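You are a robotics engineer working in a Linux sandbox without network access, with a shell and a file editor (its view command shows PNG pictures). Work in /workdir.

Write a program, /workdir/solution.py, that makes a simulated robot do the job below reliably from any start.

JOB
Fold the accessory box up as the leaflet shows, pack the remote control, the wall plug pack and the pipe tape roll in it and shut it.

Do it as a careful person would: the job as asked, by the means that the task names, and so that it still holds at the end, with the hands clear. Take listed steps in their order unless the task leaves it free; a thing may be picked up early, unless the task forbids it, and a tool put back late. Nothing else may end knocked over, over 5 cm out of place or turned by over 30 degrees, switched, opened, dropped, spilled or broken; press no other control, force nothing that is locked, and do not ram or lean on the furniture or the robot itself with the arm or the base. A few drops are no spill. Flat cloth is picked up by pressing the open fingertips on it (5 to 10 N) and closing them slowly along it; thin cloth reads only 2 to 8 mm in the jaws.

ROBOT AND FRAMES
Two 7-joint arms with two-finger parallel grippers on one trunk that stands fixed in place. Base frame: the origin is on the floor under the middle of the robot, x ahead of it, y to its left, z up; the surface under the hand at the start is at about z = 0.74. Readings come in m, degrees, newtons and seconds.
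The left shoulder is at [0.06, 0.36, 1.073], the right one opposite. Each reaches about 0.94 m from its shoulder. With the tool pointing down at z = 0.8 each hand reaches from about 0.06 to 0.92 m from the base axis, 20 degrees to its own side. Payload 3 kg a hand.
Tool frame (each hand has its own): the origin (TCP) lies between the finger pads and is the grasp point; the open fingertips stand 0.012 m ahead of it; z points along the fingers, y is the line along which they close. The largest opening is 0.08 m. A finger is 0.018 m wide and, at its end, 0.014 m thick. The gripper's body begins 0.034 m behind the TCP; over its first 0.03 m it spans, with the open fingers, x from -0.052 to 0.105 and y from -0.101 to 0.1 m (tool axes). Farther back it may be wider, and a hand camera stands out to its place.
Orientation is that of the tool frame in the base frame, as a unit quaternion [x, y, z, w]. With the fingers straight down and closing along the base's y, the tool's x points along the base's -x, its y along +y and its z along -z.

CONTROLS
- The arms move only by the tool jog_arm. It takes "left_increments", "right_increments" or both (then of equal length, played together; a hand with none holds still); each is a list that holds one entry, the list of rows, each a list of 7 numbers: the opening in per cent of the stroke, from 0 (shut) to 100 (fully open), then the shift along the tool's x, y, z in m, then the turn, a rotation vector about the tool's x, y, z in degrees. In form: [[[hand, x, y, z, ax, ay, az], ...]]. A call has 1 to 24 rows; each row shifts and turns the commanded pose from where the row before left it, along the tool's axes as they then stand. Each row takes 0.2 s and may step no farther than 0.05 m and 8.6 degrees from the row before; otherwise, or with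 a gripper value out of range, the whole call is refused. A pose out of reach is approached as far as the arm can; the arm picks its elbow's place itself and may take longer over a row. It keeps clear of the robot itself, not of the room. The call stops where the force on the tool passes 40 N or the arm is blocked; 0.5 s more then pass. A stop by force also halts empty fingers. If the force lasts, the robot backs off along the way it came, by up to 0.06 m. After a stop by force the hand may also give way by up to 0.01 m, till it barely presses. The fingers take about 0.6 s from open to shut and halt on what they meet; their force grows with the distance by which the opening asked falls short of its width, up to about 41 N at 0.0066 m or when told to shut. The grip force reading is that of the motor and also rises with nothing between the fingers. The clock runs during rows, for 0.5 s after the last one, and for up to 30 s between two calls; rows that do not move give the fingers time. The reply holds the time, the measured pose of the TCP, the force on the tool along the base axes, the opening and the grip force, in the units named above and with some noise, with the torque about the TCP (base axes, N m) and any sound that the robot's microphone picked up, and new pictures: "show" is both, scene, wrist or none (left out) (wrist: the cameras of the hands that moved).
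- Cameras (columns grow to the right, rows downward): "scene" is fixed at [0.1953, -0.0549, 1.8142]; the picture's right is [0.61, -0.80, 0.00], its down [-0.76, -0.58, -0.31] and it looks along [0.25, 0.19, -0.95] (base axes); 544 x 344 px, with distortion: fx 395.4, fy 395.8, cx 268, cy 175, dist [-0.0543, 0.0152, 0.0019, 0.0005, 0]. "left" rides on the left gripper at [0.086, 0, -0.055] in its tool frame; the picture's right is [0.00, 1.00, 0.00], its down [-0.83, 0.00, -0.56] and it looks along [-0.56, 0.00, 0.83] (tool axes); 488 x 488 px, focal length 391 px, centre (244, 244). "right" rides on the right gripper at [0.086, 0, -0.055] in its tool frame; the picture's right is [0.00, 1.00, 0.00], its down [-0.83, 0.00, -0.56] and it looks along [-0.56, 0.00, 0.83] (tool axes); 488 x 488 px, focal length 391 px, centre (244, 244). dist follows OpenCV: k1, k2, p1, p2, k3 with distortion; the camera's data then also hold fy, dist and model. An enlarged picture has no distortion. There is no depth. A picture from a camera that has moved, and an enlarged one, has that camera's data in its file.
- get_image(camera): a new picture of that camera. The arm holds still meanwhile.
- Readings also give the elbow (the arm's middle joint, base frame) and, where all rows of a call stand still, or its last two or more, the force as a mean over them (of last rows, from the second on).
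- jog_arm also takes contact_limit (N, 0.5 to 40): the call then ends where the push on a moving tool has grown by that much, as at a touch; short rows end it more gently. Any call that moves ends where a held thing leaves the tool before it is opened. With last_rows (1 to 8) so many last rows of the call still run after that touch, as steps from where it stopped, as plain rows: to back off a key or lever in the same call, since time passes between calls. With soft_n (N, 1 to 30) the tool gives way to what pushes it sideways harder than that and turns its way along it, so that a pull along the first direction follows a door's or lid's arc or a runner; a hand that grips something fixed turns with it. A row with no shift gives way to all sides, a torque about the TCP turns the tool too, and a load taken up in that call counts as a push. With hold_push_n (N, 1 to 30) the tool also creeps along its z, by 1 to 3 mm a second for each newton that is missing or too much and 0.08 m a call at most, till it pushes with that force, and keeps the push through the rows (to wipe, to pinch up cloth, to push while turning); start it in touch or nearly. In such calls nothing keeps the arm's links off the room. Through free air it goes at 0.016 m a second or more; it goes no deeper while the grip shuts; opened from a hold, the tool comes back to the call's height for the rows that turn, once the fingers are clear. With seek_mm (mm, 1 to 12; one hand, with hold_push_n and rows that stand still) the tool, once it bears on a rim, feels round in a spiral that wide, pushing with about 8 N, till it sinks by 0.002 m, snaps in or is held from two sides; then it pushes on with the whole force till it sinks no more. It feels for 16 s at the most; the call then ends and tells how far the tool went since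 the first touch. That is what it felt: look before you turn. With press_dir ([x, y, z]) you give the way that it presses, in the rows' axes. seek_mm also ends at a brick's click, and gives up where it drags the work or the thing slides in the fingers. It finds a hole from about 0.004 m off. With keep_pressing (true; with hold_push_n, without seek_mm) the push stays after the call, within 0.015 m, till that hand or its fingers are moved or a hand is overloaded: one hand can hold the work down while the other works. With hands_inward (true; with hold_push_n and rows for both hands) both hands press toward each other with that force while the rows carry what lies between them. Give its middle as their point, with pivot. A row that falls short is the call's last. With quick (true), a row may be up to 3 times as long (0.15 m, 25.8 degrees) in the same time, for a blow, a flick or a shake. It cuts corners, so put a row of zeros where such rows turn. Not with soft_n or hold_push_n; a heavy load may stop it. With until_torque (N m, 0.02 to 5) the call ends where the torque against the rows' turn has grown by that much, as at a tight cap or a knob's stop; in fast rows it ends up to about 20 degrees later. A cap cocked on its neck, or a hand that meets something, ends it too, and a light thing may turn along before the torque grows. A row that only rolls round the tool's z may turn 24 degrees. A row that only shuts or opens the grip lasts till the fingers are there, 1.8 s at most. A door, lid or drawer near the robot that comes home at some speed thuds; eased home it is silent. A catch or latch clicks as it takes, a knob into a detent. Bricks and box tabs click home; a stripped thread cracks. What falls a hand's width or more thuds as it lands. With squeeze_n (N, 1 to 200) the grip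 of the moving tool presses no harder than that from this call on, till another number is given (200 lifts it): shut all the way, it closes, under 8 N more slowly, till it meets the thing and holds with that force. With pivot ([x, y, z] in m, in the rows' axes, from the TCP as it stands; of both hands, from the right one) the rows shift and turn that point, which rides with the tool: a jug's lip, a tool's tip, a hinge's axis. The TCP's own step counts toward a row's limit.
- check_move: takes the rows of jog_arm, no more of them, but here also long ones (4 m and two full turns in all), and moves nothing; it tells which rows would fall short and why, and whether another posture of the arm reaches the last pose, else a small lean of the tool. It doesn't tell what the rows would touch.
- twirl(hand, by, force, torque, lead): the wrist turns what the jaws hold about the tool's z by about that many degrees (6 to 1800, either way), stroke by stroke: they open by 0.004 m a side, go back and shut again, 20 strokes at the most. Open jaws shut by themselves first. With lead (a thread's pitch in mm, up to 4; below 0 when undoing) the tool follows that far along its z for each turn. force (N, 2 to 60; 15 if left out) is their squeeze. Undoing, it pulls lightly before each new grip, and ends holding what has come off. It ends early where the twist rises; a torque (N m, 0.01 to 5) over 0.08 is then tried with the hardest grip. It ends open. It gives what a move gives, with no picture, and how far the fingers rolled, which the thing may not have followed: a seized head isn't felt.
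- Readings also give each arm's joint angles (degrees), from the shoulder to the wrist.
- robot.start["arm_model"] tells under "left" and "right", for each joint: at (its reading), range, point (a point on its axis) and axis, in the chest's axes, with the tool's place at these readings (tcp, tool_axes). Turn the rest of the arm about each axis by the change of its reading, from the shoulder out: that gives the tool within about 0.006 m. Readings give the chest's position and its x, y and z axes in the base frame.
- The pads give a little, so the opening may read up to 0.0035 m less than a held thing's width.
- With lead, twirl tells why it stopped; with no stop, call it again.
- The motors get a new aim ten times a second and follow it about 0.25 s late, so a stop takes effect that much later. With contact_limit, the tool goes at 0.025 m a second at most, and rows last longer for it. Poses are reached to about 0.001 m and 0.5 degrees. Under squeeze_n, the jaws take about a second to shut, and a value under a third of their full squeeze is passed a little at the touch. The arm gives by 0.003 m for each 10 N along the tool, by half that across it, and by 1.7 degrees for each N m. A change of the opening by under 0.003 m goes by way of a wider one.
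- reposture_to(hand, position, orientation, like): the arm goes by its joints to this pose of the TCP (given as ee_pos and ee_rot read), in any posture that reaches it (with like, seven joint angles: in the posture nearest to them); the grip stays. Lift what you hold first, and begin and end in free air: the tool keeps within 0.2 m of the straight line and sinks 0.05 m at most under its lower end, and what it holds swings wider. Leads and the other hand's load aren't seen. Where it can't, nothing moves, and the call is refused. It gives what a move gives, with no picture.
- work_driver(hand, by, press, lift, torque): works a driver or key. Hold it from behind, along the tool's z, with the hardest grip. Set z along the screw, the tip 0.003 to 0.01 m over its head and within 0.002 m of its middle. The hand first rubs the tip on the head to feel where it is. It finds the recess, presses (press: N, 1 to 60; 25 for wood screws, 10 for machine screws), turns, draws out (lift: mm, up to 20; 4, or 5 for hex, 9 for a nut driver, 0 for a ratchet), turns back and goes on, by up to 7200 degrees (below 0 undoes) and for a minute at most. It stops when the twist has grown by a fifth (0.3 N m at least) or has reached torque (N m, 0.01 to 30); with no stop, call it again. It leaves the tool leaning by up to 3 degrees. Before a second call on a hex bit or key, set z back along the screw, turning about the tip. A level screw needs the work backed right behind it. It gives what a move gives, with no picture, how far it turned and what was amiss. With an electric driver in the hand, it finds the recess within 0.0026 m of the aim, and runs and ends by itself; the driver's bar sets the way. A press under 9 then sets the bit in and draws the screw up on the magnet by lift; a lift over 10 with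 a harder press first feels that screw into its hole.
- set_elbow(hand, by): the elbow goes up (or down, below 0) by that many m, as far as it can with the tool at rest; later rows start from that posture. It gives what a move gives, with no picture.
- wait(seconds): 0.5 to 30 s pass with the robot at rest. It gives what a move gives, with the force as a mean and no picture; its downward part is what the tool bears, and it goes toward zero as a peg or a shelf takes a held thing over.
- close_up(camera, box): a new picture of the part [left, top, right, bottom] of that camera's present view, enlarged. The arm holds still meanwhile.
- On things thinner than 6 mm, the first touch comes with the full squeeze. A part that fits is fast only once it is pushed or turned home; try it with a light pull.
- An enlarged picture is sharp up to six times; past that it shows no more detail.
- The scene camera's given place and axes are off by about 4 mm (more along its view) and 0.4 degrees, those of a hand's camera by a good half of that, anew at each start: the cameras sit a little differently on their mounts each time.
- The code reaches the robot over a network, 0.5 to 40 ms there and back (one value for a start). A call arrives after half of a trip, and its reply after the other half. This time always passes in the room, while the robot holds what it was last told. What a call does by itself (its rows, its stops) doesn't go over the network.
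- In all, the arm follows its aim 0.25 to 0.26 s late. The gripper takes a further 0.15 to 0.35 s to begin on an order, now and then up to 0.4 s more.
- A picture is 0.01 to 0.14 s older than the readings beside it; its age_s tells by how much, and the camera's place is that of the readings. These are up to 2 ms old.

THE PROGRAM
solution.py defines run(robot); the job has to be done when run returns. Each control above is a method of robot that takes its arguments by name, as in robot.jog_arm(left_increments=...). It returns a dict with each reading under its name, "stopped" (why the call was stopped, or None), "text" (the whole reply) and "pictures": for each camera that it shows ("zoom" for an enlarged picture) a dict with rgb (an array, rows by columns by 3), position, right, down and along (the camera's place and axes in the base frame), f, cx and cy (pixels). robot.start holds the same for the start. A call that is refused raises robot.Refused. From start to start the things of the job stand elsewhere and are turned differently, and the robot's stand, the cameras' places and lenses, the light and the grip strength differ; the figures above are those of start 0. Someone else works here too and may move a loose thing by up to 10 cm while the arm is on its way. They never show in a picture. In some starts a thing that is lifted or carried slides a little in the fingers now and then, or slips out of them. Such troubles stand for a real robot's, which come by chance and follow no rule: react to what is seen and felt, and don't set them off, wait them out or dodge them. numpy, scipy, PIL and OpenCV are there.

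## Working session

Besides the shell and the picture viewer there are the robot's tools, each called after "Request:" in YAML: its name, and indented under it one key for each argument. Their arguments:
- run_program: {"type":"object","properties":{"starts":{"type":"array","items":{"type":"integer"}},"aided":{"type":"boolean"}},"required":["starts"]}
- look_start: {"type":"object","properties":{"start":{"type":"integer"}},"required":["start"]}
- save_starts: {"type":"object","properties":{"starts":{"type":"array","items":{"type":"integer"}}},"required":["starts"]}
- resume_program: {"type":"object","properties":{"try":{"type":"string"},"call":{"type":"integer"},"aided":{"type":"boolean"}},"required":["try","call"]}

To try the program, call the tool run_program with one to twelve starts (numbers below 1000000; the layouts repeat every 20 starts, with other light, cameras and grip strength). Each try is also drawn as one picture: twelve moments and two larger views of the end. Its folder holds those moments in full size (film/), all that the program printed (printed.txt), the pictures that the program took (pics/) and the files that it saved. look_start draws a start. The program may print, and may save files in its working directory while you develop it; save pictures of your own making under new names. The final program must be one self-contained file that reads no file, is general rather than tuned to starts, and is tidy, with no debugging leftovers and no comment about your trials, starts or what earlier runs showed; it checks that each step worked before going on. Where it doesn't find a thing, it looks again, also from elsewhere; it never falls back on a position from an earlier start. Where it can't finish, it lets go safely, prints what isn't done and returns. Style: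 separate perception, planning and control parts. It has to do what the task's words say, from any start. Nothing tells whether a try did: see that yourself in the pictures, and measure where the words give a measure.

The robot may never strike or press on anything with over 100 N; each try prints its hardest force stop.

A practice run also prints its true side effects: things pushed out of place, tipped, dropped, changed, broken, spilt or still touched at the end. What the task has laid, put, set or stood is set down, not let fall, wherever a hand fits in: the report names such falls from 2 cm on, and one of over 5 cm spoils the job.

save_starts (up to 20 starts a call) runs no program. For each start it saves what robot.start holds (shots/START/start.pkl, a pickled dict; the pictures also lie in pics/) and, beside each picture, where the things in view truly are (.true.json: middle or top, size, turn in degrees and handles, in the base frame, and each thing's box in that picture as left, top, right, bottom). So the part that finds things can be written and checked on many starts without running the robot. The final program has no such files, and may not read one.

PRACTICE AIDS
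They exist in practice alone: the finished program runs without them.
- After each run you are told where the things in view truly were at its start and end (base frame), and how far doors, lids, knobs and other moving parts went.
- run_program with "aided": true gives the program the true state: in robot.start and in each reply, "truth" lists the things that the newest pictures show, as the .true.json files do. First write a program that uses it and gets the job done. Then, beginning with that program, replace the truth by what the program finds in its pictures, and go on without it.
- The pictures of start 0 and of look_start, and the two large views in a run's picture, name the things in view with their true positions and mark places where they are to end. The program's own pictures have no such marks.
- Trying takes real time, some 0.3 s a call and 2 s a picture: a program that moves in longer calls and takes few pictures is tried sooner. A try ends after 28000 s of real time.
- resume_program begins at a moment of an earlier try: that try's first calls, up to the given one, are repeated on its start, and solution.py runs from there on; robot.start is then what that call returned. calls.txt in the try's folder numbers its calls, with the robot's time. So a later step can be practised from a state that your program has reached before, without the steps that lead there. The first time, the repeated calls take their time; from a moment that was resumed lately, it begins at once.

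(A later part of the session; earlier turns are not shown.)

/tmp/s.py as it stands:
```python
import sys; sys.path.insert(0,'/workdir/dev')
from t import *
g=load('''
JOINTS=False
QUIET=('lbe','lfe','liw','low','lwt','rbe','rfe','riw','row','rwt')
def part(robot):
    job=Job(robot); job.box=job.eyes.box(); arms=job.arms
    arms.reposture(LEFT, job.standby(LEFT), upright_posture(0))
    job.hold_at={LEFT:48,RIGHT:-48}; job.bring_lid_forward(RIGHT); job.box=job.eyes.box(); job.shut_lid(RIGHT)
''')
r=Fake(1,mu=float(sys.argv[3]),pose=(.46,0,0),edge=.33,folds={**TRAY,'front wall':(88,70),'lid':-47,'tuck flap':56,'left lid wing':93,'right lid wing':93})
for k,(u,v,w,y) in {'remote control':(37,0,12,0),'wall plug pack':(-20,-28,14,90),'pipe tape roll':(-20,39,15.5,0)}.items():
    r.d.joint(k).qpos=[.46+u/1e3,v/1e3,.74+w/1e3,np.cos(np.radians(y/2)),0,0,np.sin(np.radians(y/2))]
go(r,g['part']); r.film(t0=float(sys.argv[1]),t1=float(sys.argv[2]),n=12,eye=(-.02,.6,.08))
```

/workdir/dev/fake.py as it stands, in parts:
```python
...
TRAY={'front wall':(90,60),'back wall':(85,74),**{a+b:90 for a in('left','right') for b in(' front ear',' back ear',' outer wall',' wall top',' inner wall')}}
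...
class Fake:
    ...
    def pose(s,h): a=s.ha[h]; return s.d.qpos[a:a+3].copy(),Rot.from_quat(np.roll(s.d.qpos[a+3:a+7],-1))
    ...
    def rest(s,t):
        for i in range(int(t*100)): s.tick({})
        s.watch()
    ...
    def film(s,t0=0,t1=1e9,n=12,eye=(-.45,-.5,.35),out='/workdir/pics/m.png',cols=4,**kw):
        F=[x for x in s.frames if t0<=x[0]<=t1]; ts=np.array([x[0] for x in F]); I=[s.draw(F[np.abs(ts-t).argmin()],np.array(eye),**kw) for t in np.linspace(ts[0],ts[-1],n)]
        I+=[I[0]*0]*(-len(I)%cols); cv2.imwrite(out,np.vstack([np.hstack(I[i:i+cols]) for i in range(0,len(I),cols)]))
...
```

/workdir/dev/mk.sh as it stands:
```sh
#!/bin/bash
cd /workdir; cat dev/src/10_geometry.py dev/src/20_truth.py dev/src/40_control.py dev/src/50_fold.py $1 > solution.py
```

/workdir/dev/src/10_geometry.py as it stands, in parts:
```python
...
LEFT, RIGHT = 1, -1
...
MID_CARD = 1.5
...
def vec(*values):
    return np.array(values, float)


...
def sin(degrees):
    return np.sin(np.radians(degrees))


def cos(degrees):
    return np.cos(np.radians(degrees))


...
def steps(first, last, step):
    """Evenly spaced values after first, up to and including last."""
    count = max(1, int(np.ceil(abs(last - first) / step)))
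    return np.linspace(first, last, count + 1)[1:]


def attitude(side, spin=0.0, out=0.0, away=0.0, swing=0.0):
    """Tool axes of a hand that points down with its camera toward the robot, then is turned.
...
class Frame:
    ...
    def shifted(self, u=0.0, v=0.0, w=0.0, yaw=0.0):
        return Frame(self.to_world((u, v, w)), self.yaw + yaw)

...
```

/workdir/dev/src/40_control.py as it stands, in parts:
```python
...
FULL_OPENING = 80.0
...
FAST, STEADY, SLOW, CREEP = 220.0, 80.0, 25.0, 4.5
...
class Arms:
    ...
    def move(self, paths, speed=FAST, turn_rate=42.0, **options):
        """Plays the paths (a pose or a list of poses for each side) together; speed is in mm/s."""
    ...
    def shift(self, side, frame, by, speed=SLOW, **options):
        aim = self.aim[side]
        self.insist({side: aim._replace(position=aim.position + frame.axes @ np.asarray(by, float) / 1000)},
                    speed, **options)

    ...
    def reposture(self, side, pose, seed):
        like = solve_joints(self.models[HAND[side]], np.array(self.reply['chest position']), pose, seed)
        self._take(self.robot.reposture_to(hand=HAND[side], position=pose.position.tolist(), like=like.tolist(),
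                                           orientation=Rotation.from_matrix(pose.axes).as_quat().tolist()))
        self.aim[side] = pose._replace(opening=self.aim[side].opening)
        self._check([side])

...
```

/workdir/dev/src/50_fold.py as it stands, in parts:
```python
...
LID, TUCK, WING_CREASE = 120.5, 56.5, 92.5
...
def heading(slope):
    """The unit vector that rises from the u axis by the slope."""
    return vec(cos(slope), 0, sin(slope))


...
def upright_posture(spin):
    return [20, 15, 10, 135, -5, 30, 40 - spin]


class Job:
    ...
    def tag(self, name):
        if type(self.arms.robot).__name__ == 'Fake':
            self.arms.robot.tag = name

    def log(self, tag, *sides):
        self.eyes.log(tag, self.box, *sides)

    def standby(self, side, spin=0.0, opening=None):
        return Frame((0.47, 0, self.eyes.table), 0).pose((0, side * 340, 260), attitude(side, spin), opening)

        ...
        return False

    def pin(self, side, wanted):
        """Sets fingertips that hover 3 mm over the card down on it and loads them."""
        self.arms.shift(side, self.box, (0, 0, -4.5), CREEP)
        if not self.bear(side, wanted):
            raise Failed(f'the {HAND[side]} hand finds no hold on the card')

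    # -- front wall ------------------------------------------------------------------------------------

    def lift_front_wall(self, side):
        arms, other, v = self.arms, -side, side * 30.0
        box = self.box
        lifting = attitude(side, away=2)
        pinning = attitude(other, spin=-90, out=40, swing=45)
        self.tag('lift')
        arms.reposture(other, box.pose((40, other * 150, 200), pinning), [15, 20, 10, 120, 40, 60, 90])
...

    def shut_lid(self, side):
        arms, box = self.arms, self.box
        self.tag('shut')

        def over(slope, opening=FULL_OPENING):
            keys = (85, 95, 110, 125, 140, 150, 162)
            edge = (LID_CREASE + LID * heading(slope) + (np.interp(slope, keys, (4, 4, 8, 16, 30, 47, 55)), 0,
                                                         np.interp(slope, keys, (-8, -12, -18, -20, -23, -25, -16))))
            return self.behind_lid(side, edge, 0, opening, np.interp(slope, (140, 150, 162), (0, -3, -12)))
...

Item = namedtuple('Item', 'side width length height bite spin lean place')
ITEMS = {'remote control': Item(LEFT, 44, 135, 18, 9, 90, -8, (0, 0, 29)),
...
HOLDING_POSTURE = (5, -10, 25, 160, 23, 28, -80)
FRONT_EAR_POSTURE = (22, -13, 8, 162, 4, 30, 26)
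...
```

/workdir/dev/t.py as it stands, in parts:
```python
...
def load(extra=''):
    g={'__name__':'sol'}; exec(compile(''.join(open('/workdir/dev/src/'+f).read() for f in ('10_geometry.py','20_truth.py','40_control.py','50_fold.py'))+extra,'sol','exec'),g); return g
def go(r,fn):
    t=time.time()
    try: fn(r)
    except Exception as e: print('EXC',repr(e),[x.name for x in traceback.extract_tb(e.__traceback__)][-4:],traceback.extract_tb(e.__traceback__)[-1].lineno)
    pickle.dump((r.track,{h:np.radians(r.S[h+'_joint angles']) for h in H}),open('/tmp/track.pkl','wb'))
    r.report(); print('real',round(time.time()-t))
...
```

View /workdir/pics/m1.png

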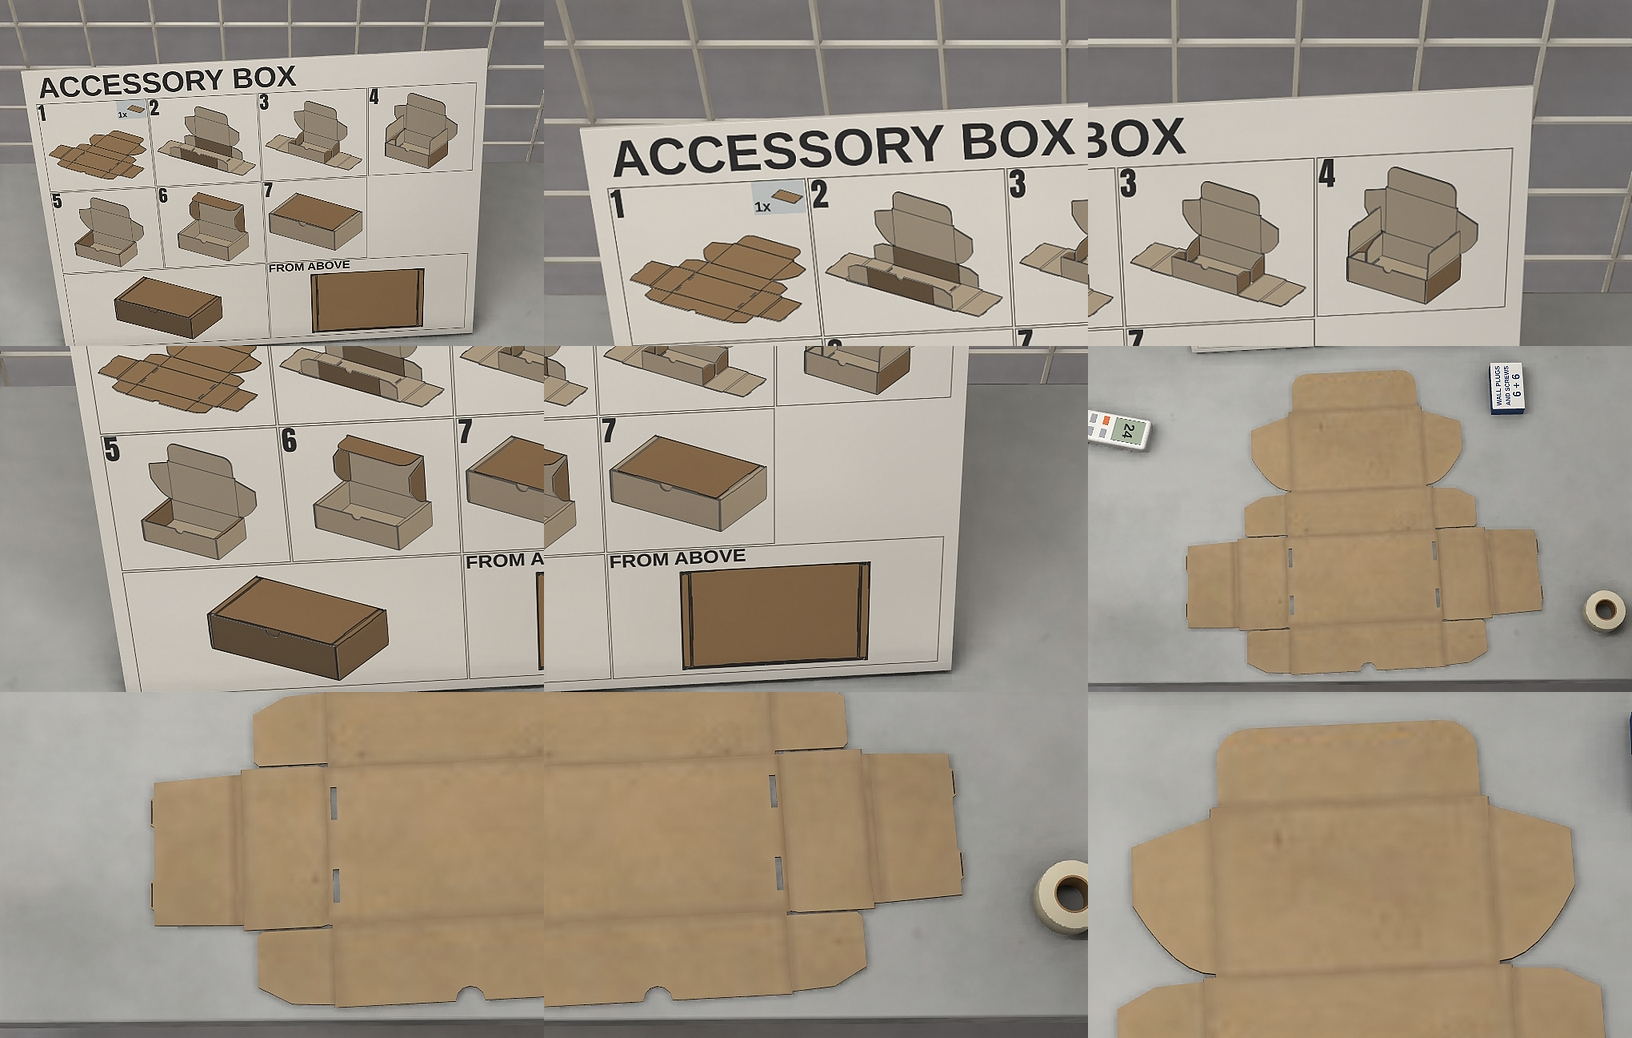

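```bash
cd /workdir; ls runs/037_start1 runs/037_start1/pics | tail -50; tail -30 runs/037_start1/printed.txt | cut -c1-250; cat dev/t.py; python -c "
import json,glob
f=sorted(glob.glob('shots/1/pics/*scene*true.json'))[0]
for t in json.load(open(f)): print(t)
" | cut -c1-420
```

```text
runs/037_start1:
calls.txt
film
film.png
pics
printed.txt
solution.py

runs/037_start1/pics:
176_left.json
176_left.png
176_scene.json
176_scene.png
190_left.json
190_left.png
190_scene.json
190_scene.png
208_right.json
208_right.png
208_scene.json
208_scene.png
222_left.json
222_left.png
222_right.json
222_right.png
222_scene.json
222_scene.png
 285.4 squeezed False box [1, 0, 1] y0.0 bw=85 fw=89 lfe=90 liw=108 low=90 rfe=90 riw=100 row=90 rwt=80 | l [0.1, 99.7, 27.5] F[-1, 0, 8] o9.5 q40,23,-6,140,8,17,28
 294.3 rolled box [0, 0, 3] y0.0 t1 bw=85 fw=89 lfe=90 liw=98 low=90 lwt=81 rfe=90 riw=100 row=90 rwt=80 | r [-60.7, -70.1, 28.5] F[0, 0, 0] o2.6 q17,22,19,148,-8,7,-47
 302.3 wing 30 box [0, 0, 5] y0.0 t1 bw=87 fw=89 liw=98 llw=14 lwt=81 l=6 riw=100 rwt=79 | l [103.8, 163.0, 110.8] F[2, 2, 0] o80.1 q-17,21,35,134,33,25,-70 | r [-61.2, -70.0, 28.7] F[-1, -2, -1] o2.8 q17,22,19,149,-8,6,-48
 303.6 wing 60 box [1, 0, 8] y0.0 t3 bw=87 fw=89 liw=98 llw=47 lwt=81 riw=100 rwt=79 | l [74.6, 164.8, 109.3] F[1, 2, 0] o80.1 q-12,16,32,140,37,19,-50 | r [-59.7, -70.3, 34.4] F[-1, -1, 0] o2.8 q12,21,24,148,-6,10,-50
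 305.0 wing 90 box [1, -1, 14] y0.0 t9 bw=87 fw=89 liw=98 llw=79 lwt=81 riw=100 rwt=79 | l [59.9, 153.0, 117.4] F[0, 2, 0] o80.1 q0,12,24,144,29,14,-17 | r [-57.1, -70.2, 45.5] F[0, -2, -1] o2.7 q5,21,30,145,0,18,-56
 306.5 wing 130 box [4, -1, 17] y-1.2 t13 bw=87 fw=88 liw=98 llw=124 lwt=81 riw=100 rwt=79 | l [63.5, 124.9, 127.0] F[0, 3, 0] o80.1 q22,11,4,140,-4,20,33 | r [-53.2, -69.6, 53.4] F[0, -2, -1] o2.7 q2,21,33,142,3,25,-58
 307.9 wing 160 box [5, -2, 17] y-1.8 t14 fw=88 liw=98 llw=164 lwt=81 l=-4 riw=100 rwt=79 | l [81.7, 103.5, 123.5] F[-2, 2, 0] o80.1 q26,15,2,134,-9,24,42 | r [-52.5, -70.4, 54.4] F[2, -1, 1] o2.7 q2,21,33,142,3,26,-58
 309.1 wing 180.0 box [5, -2, 17] y-2.4 t14 fw=88 liw=98 llw=172 lwt=81 l=-11 riw=100 rwt=79 | l [100.8, 97.8, 114.2] F[-2, 2, 3] o80.1 q25,19,3,128,-8,27,40 | r [-52.6, -70.0, 55.2] F[1, -1, 2] o2.7 q2,21,32,142,3,27,-58
 314.7 left it box [0, 0, 3] y0.0 t1 bw=84 fw=88 liw=98 llw=96 lwt=81 riw=100 rwt=79 | r [-61.6, -69.7, 28.6] F[0, 0, 0] o2.6 q18,22,18,149,-9,7,-46
 322.3 both box [0, 0, 3] y0.0 t2 bw=84 fw=88 liw=98 llw=92 lwt=81 riw=100 rwt=79 | l [-61.6, 56.6, 29.5] F[0, 0, 0] o2.7 q18,22,18,145,-21,12,-34 | r [-61.6, -69.7, 29.0] F[0, 0, 1] o2.6 q18,22,18,149,-9,7,-46
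 325.8 swapped box [0, 0, 3] y0.0 t2 bw=84 fw=88 liw=98 llw=92 lwt=81 riw=100 rwt=79 | l [-61.5, 56.3, 29.7] F[-1, 0, 1] o2.7 q18,22,18,145,-21,13,-34
 332.1 wing 30 box [0, 0, 4] y0.0 t2 bw=87 fw=88 liw=98 llw=84 lwt=81 l=7 riw=100 rlw=14 rwt=79 | r [104.5, -163.2, 110.1] F[1, -2, 0] o79.3 q-17,21,34,133,32,24,-70 | l [-61.8, 56.7, 29.5] F[-1, 2, 0] o2.7 q18,22,18,145,-21,12,-34
 333.4 wing 60 box [1, -2, 7] y0.6 t4 bw=87 fw=88 liw=98 llw=84 lwt=81 l=4 riw=100 rlw=49 rwt=79 | r [74.9, -164.6, 110.1] F[1, -2, 0] o79.4 q-12,16,32,140,37,19,-51 | l [-60.6, 55.1, 34.8] F[-1, 2, 0] o2.7 q14,22,23,144,-17,15,-38
 335.0 wing 90 box [2, -1, 13] y0.6 t9 bw=87 fw=88 liw=98 llw=84 lwt=81 l=2 riw=100 rlw=80 rwt=79 | r [60.7, -153.4, 117.5] F[0, -2, -1] o79.4 q0,12,24,144,28,14,-17 | l [-56.8, 55.3, 45.3] F[0, 1, 1] o2.7 q7,22,30,142,-10,23,-45
 336.5 wing 130 box [4, 1, 17] y1.2 t13 bw=87 fw=88 liw=98 llw=84 lwt=81 riw=100 rlw=126 rwt=79 | r [63.0, -123.1, 128.5] F[0, -2, -1] o79.3 q22,11,5,140,-4,20,33 | l [-53.2, 56.4, 54.1] F[1, 2, 1] o2.7 q3,22,33,139,-6,29,-49
 337.9 wing 160 box [4, 1, 17] y1.8 t14 bw=87 fw=88 liw=98 lwt=81 l=-4 riw=100 rlw=168 rwt=79 | r [82.3, -104.2, 122.8] F[0, -2, 1] o79.4 q26,15,2,133,-10,24,42 | l [-53.1, 56.6, 54.5] F[1, 2, 1] o2.7 q3,23,33,139,-5,30,-49
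 339.0 wing 180.0 box [4, 2, 16] y2.4 t14 bw=84 fw=88 liw=98 lwt=81 l=-11 riw=100 rlw=172 rwt=79 | r [99.6, -97.8, 114.1] F[-2, -2, 3] o79.3 q24,19,4,128,-8,27,40 | l [-53.0, 56.5, 55.1] F[2, 2, 3] o2.7 q4,23,33,139,-6,30,-49
 344.6 left it box [0, -1, 4] y0.0 t2 bw=84 fw=88 liw=98 llw=84 lwt=81 riw=100 rlw=96 rwt=79 | l [-61.5, 55.6, 29.9] F[-1, 0, 2] o2.7 q18,22,19,145,-21,13,-34
 352.2 on tuck box [0, -1, 4] y0.0 t2 bw=84 fw=88 llw=84 riw=100 rlw=96 rwt=79 tf=-2 | r [95.7, -45.2, 205.3] F[0, -1, 0] o2.6 q5,18,24,115,15,53,-70 | l [-61.5, 55.5, 30.2] F[-1, 0, 0] o2.7 q18,22,18,145,-21,13,-34
 353.6 lid 55 box [1, -1, 4] y0.6 t2 bw=84 fw=87 llw=84 l=-23 riw=100 rlw=96 rwt=79 tf=22 | r [140.2, -45.1, 188.6] F[0, 2, 8] o2.6 q6,24,22,109,11,50,-70 | l [-60.9, 55.3, 30.4] F[0, -1, 4] o2.7 q18,22,18,145,-21,13,-34
 356.1 lid 25 box [0, -1, 4] y0.0 t2 bw=84 fw=87 llw=84 l=-55 riw=100 rlw=96 rwt=79 tf=59 | r [179.4, -45.7, 141.4] F[2, -1, 5] o2.4 q8,32,20,105,8,42,-71 | l [-61.6, 55.8, 30.0] F[-2, 1, 2] o2.7 q19,22,18,145,-21,13,-34
 358.0 lid -8.0 box [-1, -1, 4] y0.0 t2 bw=84 fw=88 llw=84 l=-89 riw=100 rlw=96 rwt=79 tf=99 | r [187.5, -46.8, 72.3] F[6, -1, 2] o2.4 q9,38,18,108,5,28,-71 | l [-62.5, 55.8, 29.8] F[-4, 2, 1] o2.9 q19,22,18,145,-21,13,-34
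 363.8 eased box [0, -1, 3] y0.0 t2 bw=85 fw=88 llw=84 l=-48 riw=100 rlw=96 rwt=79 tf=58 | r [165.7, -45.8, 156.0] F[3, -1, 2] o2.6 q8,26,20,113,7,34,-70 | l [-62.1, 55.8, 29.5] F[-3, 1, 1] o2.9 q19,22,18,145,-21,13,-34
 367.9 left it box [1, -1, 4] y0.0 t2 bw=85 fw=88 llw=84 l=-48 riw=100 rlw=96 rwt=79 tf=56 | l [-61.2, 55.7, 29.7] F[0, 1, 1] o2.9 q18,22,18,145,-21,13,-34
 374.5 end box [0, -1, 1] y0.0 bw=85 fw=88 liw=98 llw=84 lwt=81 l=-47 riw=100 rlw=96 rwt=79 tf=56
import sys,time,traceback,os; sys.path.insert(0,'/workdir/dev')
from fake import *
def load(extra=''):
    g={'__name__':'sol'}; exec(compile(''.join(open('/workdir/dev/src/'+f).read() for f in ('10_geometry.py','20_truth.py','40_control.py','50_fold.py'))+extra,'sol','exec'),g); return g
def go(r,fn):
    t=time.time()
    try: fn(r)
    except Exception as e: print('EXC',repr(e),[x.name for x in traceback.extract_tb(e.__traceback__)][-4:],traceback.extract_tb(e.__traceback__)[-1].lineno)
    pickle.dump((r.track,{h:np.radians(r.S[h+'_joint angles']) for h in H}),open('/tmp/track.pkl','wb'))
    r.report(); print('real',round(time.time()-t))
if __name__=='__main__':
    g=load(); r=Fake(int(sys.argv[1])); go(r,g['run']); r.film(n=16)
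time_s
things
```

```bash
cd /workdir; python -c "
import cv2,numpy as np
a=cv2.imread('runs/037_start1/pics/222_scene.png'); b=cv2.imread('runs/037_start1/pics/222_left.png'); c=cv2.imread('runs/037_start1/pics/222_right.png')
a=cv2.resize(a,None,fx=488/344,fy=488/344)
cv2.imwrite('pics/m.png',np.hstack([a,b,c]))
"; python -c "
import json,glob
f=sorted(glob.glob('/workdir/shots/1/pics/*scene*true.json'))[0]
for t in json.load(open(f))['things']: print(t)
" | cut -c1-420; ls runs/037_start1/film
```

```text
{'name': 'accessory box', 'centre': [0.458, -0.015, 0.741], 'size': [0.206, 0.123, 0.003], 'yaw': -87.0, 'tilt': 0, 'foot_top_z': [0.74, 0.743], 'box': [232, 174, 297, 214]}
{'name': 'remote control', 'centre': [0.672, 0.346, 0.749], 'size': [0.044, 0.135, 0.018], 'yaw': 169.0, 'tilt': 0, 'foot_top_z': [0.74, 0.758], 'box': [137, 124, 174, 141]}
{'name': 'accessory box inside', 'top': [0.462, -0.015, 0.743], 'size': [0.162, 0.096], 'yaw': -87.0}
{'name': 'wall plug pack', 'centre': [0.729, -0.217, 0.751], 'size': [0.07, 0.045, 0.022], 'yaw': 1.0, 'tilt': 0, 'foot_top_z': [0.74, 0.762], 'box': [314, 107, 329, 128]}
{'name': 'pipe tape roll', 'centre': [0.408, -0.331, 0.752], 'size': [0.052, 0.049, 0.025], 'yaw': 105.0, 'tilt': 0, 'foot_top_z': [0.74, 0.765], 'box': [353, 200, 367, 216]}
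{'name': 'accessory box left lid wing', 'centre': [0.638, 0.108, 0.741], 'handles': [[0.65, 0.132, 0.741]], 'moves': 'turns', 'axis': [1.0, 0.04, 0.0], 'pivot': [0.637, 0.085, 0.741], 'now': 0.0, 'shut_open': [90.0, 0.0], 'box': [218, 129, 235, 159]}
{'name': 'accessory box left back ear', 'centre': [0.544, 0.116, 0.741], 'handles': [[0.539, 0.138, 0.741]], 'moves': 'turns', 'axis': [1.0, 0.04, 0.0], 'pivot': [0.548, 0.089, 0.741], 'now': 0.0, 'shut_open': [90.0, 0.0], 'box': [216, 160, 233, 178]}
{'name': 'accessory box left inner wall', 'centre': [0.449, 0.189, 0.741], 'handles': [[0.448, 0.212, 0.741]], 'moves': 'turns', 'axis': [1.0, 0.04, 0.0], 'pivot': [0.451, 0.158, 0.741], 'now': 0.0, 'shut_open': [90.0, 0.0], 'box': [192, 179, 212, 215]}
{'name': 'accessory box left wall top', 'centre': [0.451, 0.155, 0.741], 'moves': 'turns', 'axis': [1.0, 0.04, 0.0], 'pivot': [0.451, 0.151, 0.741], 'now': 0.0, 'shut_open': [90.0, 0.0], 'box': [211, 179, 213, 214]}
{'name': 'accessory box left outer wall', 'centre': [0.452, 0.12, 0.741], 'moves': 'turns', 'axis': [1.0, 0.04, 0.0], 'pivot': [0.454, 0.088, 0.741], 'now': 0.0, 'shut_open': [90.0, 0.0], 'box': [212, 177, 233, 215]}
{'name': 'accessory box right inner wall', 'centre': [0.467, -0.219, 0.741], 'handles': [[0.468, -0.242, 0.741]], 'moves': 'turns', 'axis': [-1.0, -0.04, 0.0], 'pivot': [0.466, -0.188, 0.741], 'now': 0.0, 'shut_open': [90.0, 0.0], 'box': [315, 174, 337, 209]}
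{'name': 'accessory box lid', 'centre': [0.643, -0.007, 0.741], 'moves': 'turns', 'axis': [0.04, -1.0, 0.0], 'pivot': [0.583, -0.01, 0.741], 'now': -0.0, 'shut_open': [90.0, 0.0], 'box': [233, 124, 290, 159]}
{'name': 'accessory box right wall top', 'centre': [0.466, -0.185, 0.741], 'moves': 'turns', 'axis': [-1.0, -0.04, 0.0], 'pivot': [0.466, -0.181, 0.741], 'now': 0.0, 'shut_open': [90.0, 0.0], 'box': [313, 174, 318, 209]}
{'name': 'accessory box back wall', 'centre': [0.551, -0.011, 0.741], 'moves': 'turns', 'axis': [0.04, -1.0, 0.0], 'pivot': [0.52, -0.012, 0.741], 'now': -0.0, 'shut_open': [90.0, 0.0], 'box': [233, 156, 293, 178]}
{'name': 'accessory box tuck flap', 'centre': [0.73, -0.003, 0.741], 'handles': [[0.75, -0.002, 0.741]], 'moves': 'turns', 'axis': [0.04, -1.0, 0.0], 'pivot': [0.702, -0.004, 0.741], 'now': -0.0, 'shut_open': [90.0, 0.0], 'box': [234, 109, 286, 126]}
{'name': 'accessory box right outer wall', 'centre': [0.464, -0.15, 0.741], 'moves': 'turns', 'axis': [-1.0, -0.04, 0.0], 'pivot': [0.463, -0.118, 0.741], 'now': 0.0, 'shut_open': [90.0, 0.0], 'box': [294, 173, 316, 211]}
00_247s.png
01_261s.png
02_275s.png
03_290s.png
04_293s.png
05_309s.png
06_315s.png
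07_332s.png
08_345s.png
09_364s.png
10_375s.png
11_375s.png
```

View /workdir/pics/m.png

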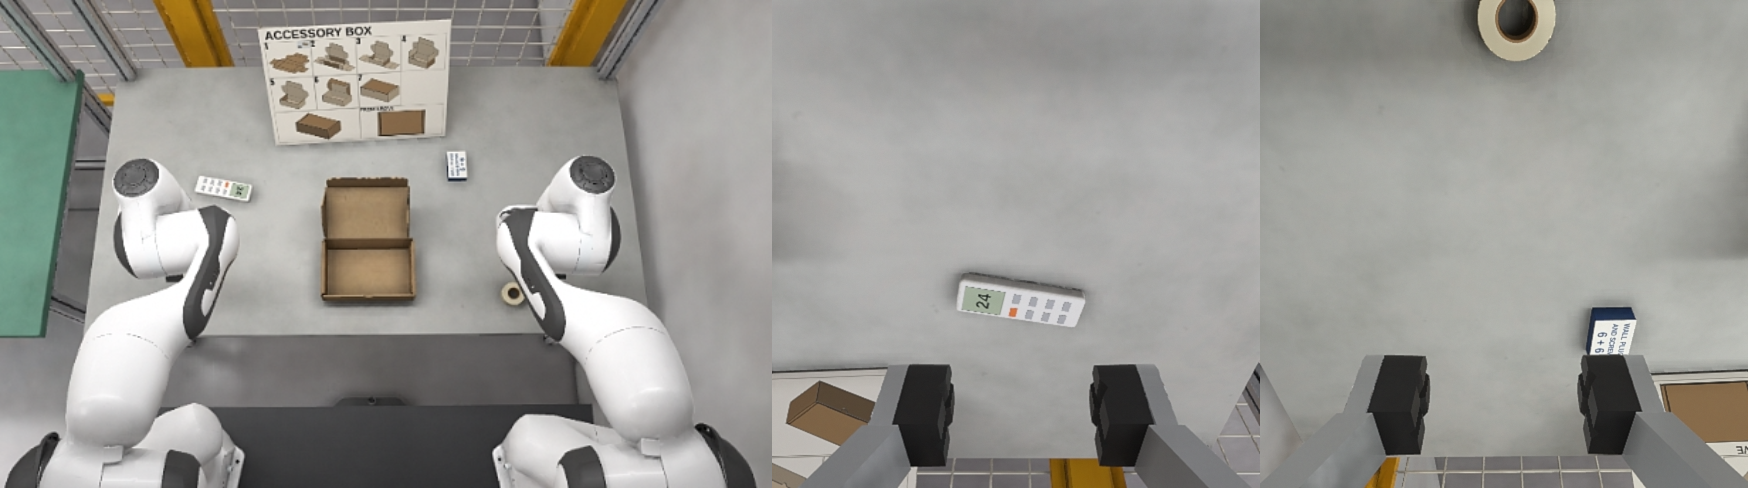

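```bash
cd /workdir/dev; cat arms.py; cat post.py | head -40
```

```text
import numpy as np
from kin import Kin,rod
from scipy.spatial.transform import Rotation as Rot
# capsules in the zero posture of the right arm: (joint index, a, b, r)
CAPS=[(0,(0.06,-.36,.80),(0.06,-.36,1.02),.065),(1,(0.06,-.42,1.073),(0.06,-.30,1.073),.065),(2,(0.06,-.36,1.15),(0.075,-.36,1.32),.06),
 (3,(0.142,-.42,1.389),(0.142,-.30,1.389),.06),(4,(0.07,-.36,1.46),(0.06,-.36,1.56),.06),(4,(0.06,-.29,1.57),(0.06,-.27,1.74),.036),
 (4,(0.06,-.30,1.773),(0.06,-.275,1.773),.05),(5,(0.06,-.37,1.773),(0.06,-.32,1.773),.05),(5,(0.05,-.36,1.773),(-.028,-.36,1.76),.047),
 (6,(-.028,-.36,1.735),(-.028,-.36,1.86),.046),(6,(-.028,-.435,1.912),(-.028,-.285,1.912),.032)]
CN=['l1','l2','l3','elbow','l5a','l5b','bulge','l6','l6b','l7','hand']
class Arm(Kin):
    def __init__(s,hand):
        super().__init__(hand); T0=s.fk(np.zeros(7))[4]; m=np.array([1,1 if hand=='right' else -1,1]); s.caps=[]
        for j,a,b,r in CAPS:
            R,t=T0[j]; s.caps.append((j,R.T@(m*a-t),R.T@(m*b-t),r))
    def capsules(s,q):
        T=s.fk(q)[4]; return [(T[j][0]@a+T[j][1],T[j][0]@b+T[j][1],r) for j,a,b,r in s.caps]
def segd(p1,q1,p2,q2):
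    d1=q1-p1;d2=q2-p2;r=p1-p2;a=d1@d1;e=d2@d2;f=d2@r;c=d1@r;b=d1@d2;den=a*e-b*b
    s=min(1,max(0,(b*f-c*e)/den)) if den>1e-12 else 0; t=(b*s+f)/e
    if t<0:t=0;s=min(1,max(0,-c/a))
    elif t>1:t=1;s=min(1,max(0,(b-c)/a))
    d=p1+d1*s-p2-d2*t; return (d@d)**.5
def gap(CL,CR):
    return min((segd(a,b,c,d)-r-r2,CN[i],CN[j]) for i,(a,b,r) in enumerate(CL) if i>2 for j,(c,d,r2) in enumerate(CR) if j>2)
def slide(k,q,p,R,n=20):
    p0,R0=k.fk(q)[:2]; rv=Rot.from_matrix(R@R0.T).as_rotvec()
    for i in range(1,n+1): q,ok=k.ik(p0+(p-p0)*i/n,Rot.from_rotvec(rv*i/n).as_matrix()@R0,q)
    return q,ok
if __name__=='__main__':
    import pickle
    from lib0 import *
    S=pickle.load(open('/workdir/shots/1/start.pkl','rb')); L,Rr=Arm('left'),Arm('right')
    class B: c=A(0.458,-0.0152,0.74); B=rz(2.55)
    def Wp(u,v,w,R): return W(B,u,v,w,R)[:2]
    for RL,pts in ((DOWN,[(-95,-45,3,DOWN),(-73,-70,3,DOWN),(-30,-100,3,DOWN),(-16,-130,3,DOWN),(-45,-45,3,ry(-20)@DOWN)]),(ry(25)@DOWN,[(-100,-45,35,DOWN)])):
        ql,_=slide(L,np.radians(S['left_joint angles']),*Wp(35,-10,3,RL)); print(np.degrees(ql).round(1))
        for u,v,w,R in pts:
            q,_=slide(Rr,np.radians(S['right_joint angles']),*Wp(-138,-45,100,DOWN)); q,_=slide(Rr,q,*Wp(u,v,w,R))
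            print(u,v,np.degrees(q).round(1),gap(L.capsules(ql),Rr.capsules(q)))
"""posture planner on a recorded Fake track"""
import numpy as np,pickle,sys
from arms import Arm,gap
H=('left','right'); A={h:Arm(h) for h in H}
def follow(h,track,i0,i1,q):
    Q=[];k=A[h]
    for i in range(i0,i1):
        if Q and np.allclose(track[i][2][h][0],track[i-1][2][h][0],atol=1e-6) and np.allclose(track[i][2][h][1],track[i-1][2][h][1],atol=1e-6): Q.append(q); continue
        q,ok=k.ik(*track[i][2][h],q,margin=.01)
        if not ok: return Q+[None]*(i1-i)
        Q.append(q)
    return Q
def manifold(h,p,R,n=60):
    k=A[h]; out=[]; rng=np.random.default_rng(0)
    for i in range(n*3):
        q,ok=k.ik(p,R,np.radians([rng.uniform(-30,90),rng.uniform(0,50),rng.uniform(-60,70),130,rng.uniform(-120,120),rng.uniform(-20,60),rng.uniform(-180,100)]),n=80)
        if ok and q[1]>-.5 and abs(q[2])<1.6 and all(np.abs(q-x).max()>.2 for x in out): out.append(q)
    return sorted(out,key=lambda q:q[2])
def base(track,q0):
    Q={}
    for h in H:
        ev=[i for i,t in enumerate(track) if t[1] and t[1][0]==h]; b=[0]+ev+[len(track)]; Q[h]=[]
        for i0,i1 in zip(b,b[1:]): Q[h]+=follow(h,track,i0,i1,track[i0][1][1] if i0 in ev else q0[h]) if i1>i0 else []
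    return Q
def score(h,track,i0,Qh,Q):
    o=H[1-H.index(h)]; k=A[h]; g=(9,);lim=(99,);side=0;jump=0;last=None
    for j,q in enumerate(Qh):
        if q is None: return 'MISS at '+track[i0+j][0]
        if last is not None: jump=max(jump,np.degrees(np.abs(q-last).max()))
        last=q; mg=np.degrees(np.minimum(q-k.lim[:,0],k.lim[:,1]-q)); lim=min(lim,(round(mg.min()),int(mg.argmin()+1),track[i0+j][0]))
        if j%3 or Q[o][i0+j] is None: continue
        C=k.capsules(q); x=gap(C,A[o].capsules(Q[o][i0+j])); g=min(g,(round(float(x[0]),3),x[1],x[2],track[i0+j][0])); side=max(side,max(max(abs(a[1]),abs(b[1]))+r for a,b,r in C))
    return f'gap {g} lim {lim} side {side:.2f} jump {jump:.0f} end {np.degrees(last).round().astype(int).tolist()}'
if __name__=='__main__':
    track,q0=pickle.load(open('/tmp/track.pkl','rb')); Q=base(track,q0); E=[i for i,t in enumerate(track) if t[1]]
    for n,i in enumerate(E):
        h,q=track[i][1]; nx=[j for j in E if j>i and track[j][1][0]==h]; i1=nx[0] if nx else len(track)
        print(n,h,track[i+1][0],np.degrees(q).round().astype(int).tolist(),score(h,track,i,Q[h][i:i1],Q))
        if str(n) in sys.argv[1:]:
            print('   from',np.degrees(Q[h][i-1]).round().astype(int).tolist())
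```

```bash
cd /workdir/dev; python - <<'E'
import re
p='src/50_fold.py'; s=open(p).read()
a=s.index("    def shut_lid(self, side):"); b=s.index("Item = namedtuple")
new='''    def claw(self, side, gape, lean=40.0, up=0.0):
        """The pose of an open hand with one finger on the lid, which gapes by that angle, and one behind the box."""
        slope = 180 - gape
        reach = np.interp(gape, (0, 28, 45, 75), (76, 66, 66, 80))
        near = SHUT_CREASE + reach * heading(slope) + (MID_CARD + 14 * max(0.0, sin(gape - lean))) * heading(slope - 90)
        return self.box.pose(near + FULL_OPENING / 2 * heading(-lean) + (0, side * CLAW_AT, up),
                             attitude(side, spin=90, out=CLAW_OUT, away=lean), FULL_OPENING)

    def at_tuck(self, side, gape, bend, off=0.0):
        """The pose of a shut hand whose fingertips bear on the outside of the tuck flap."""
        slope = 180 - gape + bend
        axes = attitude(side, out=PUSH_OUT, away=PUSH_AWAY)
        touch = SHUT_CREASE + LID * heading(180 - gape) + 40 * heading(slope) + (MID_CARD + off) * heading(slope - 90)
        return self.box.pose(touch + (0, side * PUSH_AT, 0) + 9 * axes[:, 0] - side * 14 * axes[:, 1], axes, 0)

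    def shut_lid(self, side):
        arms, box, other = self.arms, self.box, -side
        self.tag('claw')
        arms.reposture(other, self.at_tuck(other, 28, 50, 110), FRONT_EAR_POSTURE)
        arms.move({side: [self.claw(side, 85, 20, 90), self.claw(side, 85, 40, 0)]})
        for a, b in ((85, 60), (60, 45), (45, 29)):
            arms.move({side: [self.claw(side, x) for x in steps(a, b, 5)]}, 50)
            self.log(f'gape {b}', side)
        self.tag('tuck')
        arms.move({other: self.at_tuck(other, 29, 50, 12)}, STEADY)
        for a, b in ((50, 75), (75, 95), (95, 110)):
            arms.move({other: [self.at_tuck(other, 29, x) for x in steps(a, b, 5)]}, 30)
            self.log(f'bend {b}', side, other)
        for x in (26, 23, 21):
            arms.move({side: self.claw(side, x), other: self.at_tuck(other, x, 110 - (29 - x) / 4)}, 15)
            self.log(f'enter {x}', side, other)
        arms.shift(other, box, (-25, 0, 10), 40)
        self.log('left tuck', side, other)
        arms.move({other: self.at_tuck(other, 28, 50, 110)})
        self.tag('shut')
        for a, b in ((21, 14), (14, 7), (7, 0), (0, -3)):
            arms.move({side: [self.claw(side, x, np.interp(x, (0, 21), (22, 40))) for x in steps(a, b, 3)]}, 20)
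            self.log(f'gape {b}', side)
        arms.rest(4)
        arms.move({side: [self.claw(side, 0, 22, 60)]}, STEADY)
        self.log('shut', side)


SHUT_CREASE = vec(65.5, 0, 63.3)
CLAW_AT, CLAW_OUT = 35.0, 10.0
PUSH_AT, PUSH_OUT, PUSH_AWAY = 15.0, 15.0, -8.0
'''
open(p,'w').write(s[:a]+new+s[b:])
E
python /tmp/s.py 40 100 .45 | cut -c1-230
```

```text
  12.7 lid 50 box [0, 1, 1] y0.0 bw=90 fw=90 llw=93 l=-41 rlw=93 tf=56 rc[36, 1, 12]y2 wpp[-21, -27, 14]y90 ptr[-19, 40, 15]y-1 | r [121.4, -35.0, 178.8] F[0, 0, 0] o30.0
  14.4 lid 65 box [0, 1, 1] y-0.0 bw=92 fw=90 llw=93 l=-28 rlw=93 tf=61 rc[36, 1, 12]y2 wpp[-21, -27, 14]y90 ptr[-19, 40, 15]y-1 | r [88.1, -35.0, 193.0] F[1, 0, 1] o30.1
  16.9 lid 88 box [0, 1, 1] y-0.0 bw=92 fw=90 llw=93 l=-6 rlw=93 tf=72 rc[36, 1, 12]y2 wpp[-21, -27, 14]y90 ptr[-19, 40, 15]y-1 | r [32.0, -35.0, 195.7] F[2, 0, 12] o31.7
  19.8 free box [0, 1, 1] y0.0 bw=92 fw=83 llw=93 l=-6 rlw=93 tf=73 rc[35, 1, 12]y2 wpp[-21, -27, 14]y90 ptr[-19, 40, 15]y-1 | r [31.8, -35.0, 195.4] F[2, 0, 12] o31.5
  22.8 lid 105 box [0, 3, 1] y-0.2 bw=92 fw=83 llw=93 l=10 rlw=93 tf=87 rc[35, 2, 12]y2 wpp[-22, -26, 14]y89 ptr[-19, 41, 15]y-1 | r [-5.8, -25.2, 183.2] F[-1, -4, 9] o29.9
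  24.9 lid 125 box [1, 3, 1] y-0.1 bw=83 fw=83 llw=93 l=43 rlw=93 tf=87 rc[36, 3, 12]y2 wpp[-21, -25, 14]y90 ptr[-19, 42, 15]y-1 | r [-42.9, -20.8, 155.8] F[-3, -2, 6] o29.7
  27.0 lid 145 box [11, 5, 1] y1.3 bw=87 fw=83 llw=93 l=63 rlw=93 tf=73 rc[45, 5, 12]y3 wpp[-12, -24, 14]y91 ptr[-11, 43, 15]y0 | r [-67.7, -20.2, 117.6] F[-2, 0, 2] o29.8
  33.7 left it box [12, 5, 1] y1.5 bw=83 fw=83 llw=93 l=24 rlw=93 tf=61 rc[46, 5, 12]y3 wpp[-11, -24, 14]y91 ptr[-10, 43, 15]y0
EXC Stopped('the left hand fell short by 23 mm and 6 degrees') ['part', 'shut_lid', 'reposture', '_check'] 283
               gap 0.279 bulge bulge lim 25 l4 low 0.338 ll7 side 0.48  
forward        gap 0.03 l7 bulge lim 9 l4 low 0.115 ll7 side 0.48  left body/tuck flap 0@19; right body/tuck flap 5@11
claw           gap -0.014 hand hand lim 19 l4 low 0.291 ll7 side 0.48  left body/right body 0@36
TOUCH 36.0 ('claw', 'left body', 'right body')
calls 19 time 37 hardest 21
real 14Traceback (most recent call last):
  File "/tmp/s.py", line 14, in <module>
    go(r,g['part']); r.film(t0=float(sys.argv[1]),t1=float(sys.argv[2]),n=12,eye=(-.02,.6,.08))
                     ~~~~~~^^^^^^^^^^^^^^^^^^^^^^^^^^^^^^^^^^^^^^^^^^^^^^^^^^^^^^^^^^^^^^^^^^^^
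  File "/workdir/dev/fake.py", line 213, in film
    F=[x for x in s.frames if t0<=x[0]<=t1]; ts=np.array([x[0] for x in F]); I=[s.draw(F[np.abs(ts-t).argmin()],np.array(eye),**kw) for t in np.linspace(ts[0],ts[-1],n)]
                                                                                                                                                         ~~^^^
IndexError: index 0 is out of bounds for axis 0 with size 0
```

```bash
cd /workdir/dev; python - <<'E'
p='src/50_fold.py'; s=open(p).read()
s=s.replace("""        arms.reposture(other, self.at_tuck(other, 28, 50, 110), FRONT_EAR_POSTURE)
""","""        waiting = box.pose((-110, other * 170, 150), attitude(other, out=PUSH_OUT, away=PUSH_AWAY), 0)
        arms.reposture(other, waiting, FRONT_EAR_POSTURE)
""").replace("arms.move({other: self.at_tuck(other, 28, 50, 110)})","arms.move({other: waiting})").replace("arms.move({other: self.at_tuck(other, 29, 50, 12)}, STEADY)","arms.move({other: [self.at_tuck(other, 29, 50, 30), self.at_tuck(other, 29, 50, 8)]}, STEADY)")
open(p,'w').write(s)
E
cat > /tmp/s2.py <<'E'
import sys; sys.path.insert(0,'/workdir/dev')
from t import *
g=load('''
JOINTS=True
QUIET=('lbe','lfe','liw','low','lwt','rbe','rfe','riw','row','rwt')
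def part(robot):
    job=Job(robot); job.box=job.eyes.box().shifted(*ERR); arms=job.arms
    arms.reposture(LEFT, job.standby(LEFT), upright_posture(0))
    arms.reposture(RIGHT, job.box.pose((60,-100,230),attitude(RIGHT,spin=90,out=15)), HOLDING_POSTURE)
    job.shut_lid(RIGHT)
''')
g['ERR']=(0,0,0,0)
for a in sys.argv[4:]: exec(a,g)
r=Fake(1,mu=float(sys.argv[3]),pose=(.46,0,0),edge=.33,items=True,folds={**TRAY,'front wall':(88,70),'lid':24,'tuck flap':58,'left lid wing':93,'right lid wing':93})
for k,(u,v,w,y) in {'remote control':(37,0,12,0),'wall plug pack':(-20,-28,14,90),'pipe tape roll':(-20,39,15.5,0)}.items():
    r.d.joint(k).qpos=[.46+u/1e3,v/1e3,.74+w/1e3,np.cos(np.radians(y/2)),0,0,np.sin(np.radians(y/2))]
go(r,g['part']); r.film(t0=float(sys.argv[1]),t1=float(sys.argv[2]),n=12,eye=(-.02,.6,.08))
E
python /tmp/s2.py 8 100 .45 | sed 's/ rc.*y[-0-9]* |/ |/' | cut -c1-230
```

```text
   8.3 gape 60 box [0, 0, 1] y0.0 bw=90 fw=83 llw=93 l=28 rlw=93 tf=58 | r [65.2, -35.0, 104.1] F[0, 0, 0] o80.0 q7,41,23,96,12,77,-64
   9.4 gape 45 box [0, 0, 1] y-0.0 bw=92 fw=83 llw=93 l=41 rlw=93 tf=58 | r [51.7, -35.0, 87.0] F[1, 0, 2] o80.0 q7,41,23,99,13,73,-65
  10.7 gape 29 box [0, 0, 1] y-0.0 bw=92 fw=83 llw=93 l=57 rlw=93 tf=58 | r [39.4, -35.0, 72.6] F[1, 0, 4] o80.1 q7,42,23,102,13,71,-65
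  15.5 bend 75 box [0, 0, 1] y-0.0 bw=92 fw=83 llw=93 l=58 rlw=93 tf=81 | r [39.2, -35.0, 71.2] F[0, 0, 1] o80.0 q7,42,23,102,13,71,-65 | l [-79.0, 1.5, 97.0] F[-2, 0, 2] o-0.0 q22,13,24,151,-1,0,45
  16.8 bend 95 box [7, -1, 1] y-1.7 bw=92 fw=83 llw=93 l=61 rlw=93 tf=90 | r [39.5, -35.1, 71.2] F[1, 0, 1] o80.0 q7,42,23,102,13,71,-65 | l [-68.1, 1.7, 88.8] F[-2, 0, 2] o-0.0 q23,15,22,150,-2,0,44
  17.9 bend 110 box [10, -1, 1] y-2.8 bw=92 fw=83 llw=93 l=61 rlw=93 tf=99 | r [40.3, -35.2, 71.5] F[3, 0, 1] o80.0 q7,42,23,102,13,71,-65 | l [-58.8, 1.8, 85.2] F[-4, 1, 1] o-0.0 q23,17,21,148,-3,0,44
  19.0 enter 26 box [10, -1, 1] y-3.0 bw=92 fw=83 llw=93 l=64 rlw=93 tf=99 | r [39.4, -35.3, 69.3] F[6, -1, 3] o80.1 q7,42,23,102,13,70,-65 | l [-59.9, 1.9, 79.8] F[-3, 1, 2] o-0.0 q24,18,20,148,-3,-1,44
  20.1 enter 23 box [8, -2, 1] y-3.6 bw=92 fw=83 llw=93 l=66 rlw=93 tf=100 | r [37.3, -35.5, 66.7] F[6, -1, 3] o80.2 q7,42,23,103,13,70,-65 | l [-61.1, 2.2, 73.8] F[-4, 2, 2] o-0.0 q25,18,19,148,-3,-2,44
  21.0 enter 21 box [7, -2, 1] y-4.0 bw=92 fw=83 llw=93 l=68 rlw=93 tf=102 | r [35.8, -35.6, 64.9] F[7, -1, 3] o80.2 q7,42,23,103,13,69,-65 | l [-61.7, 2.2, 69.7] F[-4, 2, 2] o-0.0 q26,19,18,148,-4,-2,44
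  22.3 left tuck box [5, -1, 1] y-4.5 bw=92 fw=83 llw=93 l=67 rlw=93 tf=98 | r [33.6, -35.2, 64.5] F[2, 0, 2] o80.1 q7,42,23,103,13,69,-65 | l [-85.0, 1.5, 79.0] F[0, 0, 0] o-0.0 q27,16,19,152,-2,-3,46
  24.9 gape 14 box [3, -2, 1] y-5.0 bw=92 fw=83 llw=93 l=72 rlw=93 tf=98 | r [31.3, -35.1, 61.6] F[3, 0, 4] o80.0 q8,38,23,109,12,61,-66
  26.0 gape 7 box [1, -2, 1] y-5.4 bw=92 fw=83 llw=93 l=80 rlw=93 tf=96 | r [29.0, -35.1, 56.7] F[2, 0, 4] o80.0 q8,35,23,114,12,53,-66
  27.1 gape 0 box [1, -2, 1] y-5.4 bw=92 fw=83 llw=93 l=89 rlw=93 tf=91 | r [27.2, -35.0, 51.3] F[1, 0, 3] o80.0 q9,33,23,119,11,45,-66
  27.8 gape -3 box [1, -2, 1] y-5.4 bw=92 fw=83 llw=93 l=91 rlw=93 tf=89 | r [27.1, -35.0, 48.7] F[1, 0, 6] o80.1 q10,34,23,119,10,44,-66
  33.1 shut box [1, -2, 1] y-5.4 bw=91 fw=83 llw=93 l=91 rlw=93 tf=89 | r [26.6, -35.0, 109.8] F[0, 0, 0] o80.0 q8,25,24,120,12,51,-66
               gap 0.255 bulge bulge lim 25 l4 low 0.312 rl7 side 0.48  
claw           gap 0.174 hand hand lim 3 l4 low 0.125 rl7 side 0.48  
tuck           gap 0.036 hand hand lim 1 l4 low 0.117 rl7 side 0.57  left body/tuck flap 2@20; left body/lid 3@20; left body/left lid wing 11@20
shut           gap 0.121 hand bulge lim 1 l4 low 0.119 rl7 side 0.57  
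calls 23 time 33 hardest 8
real 20
```

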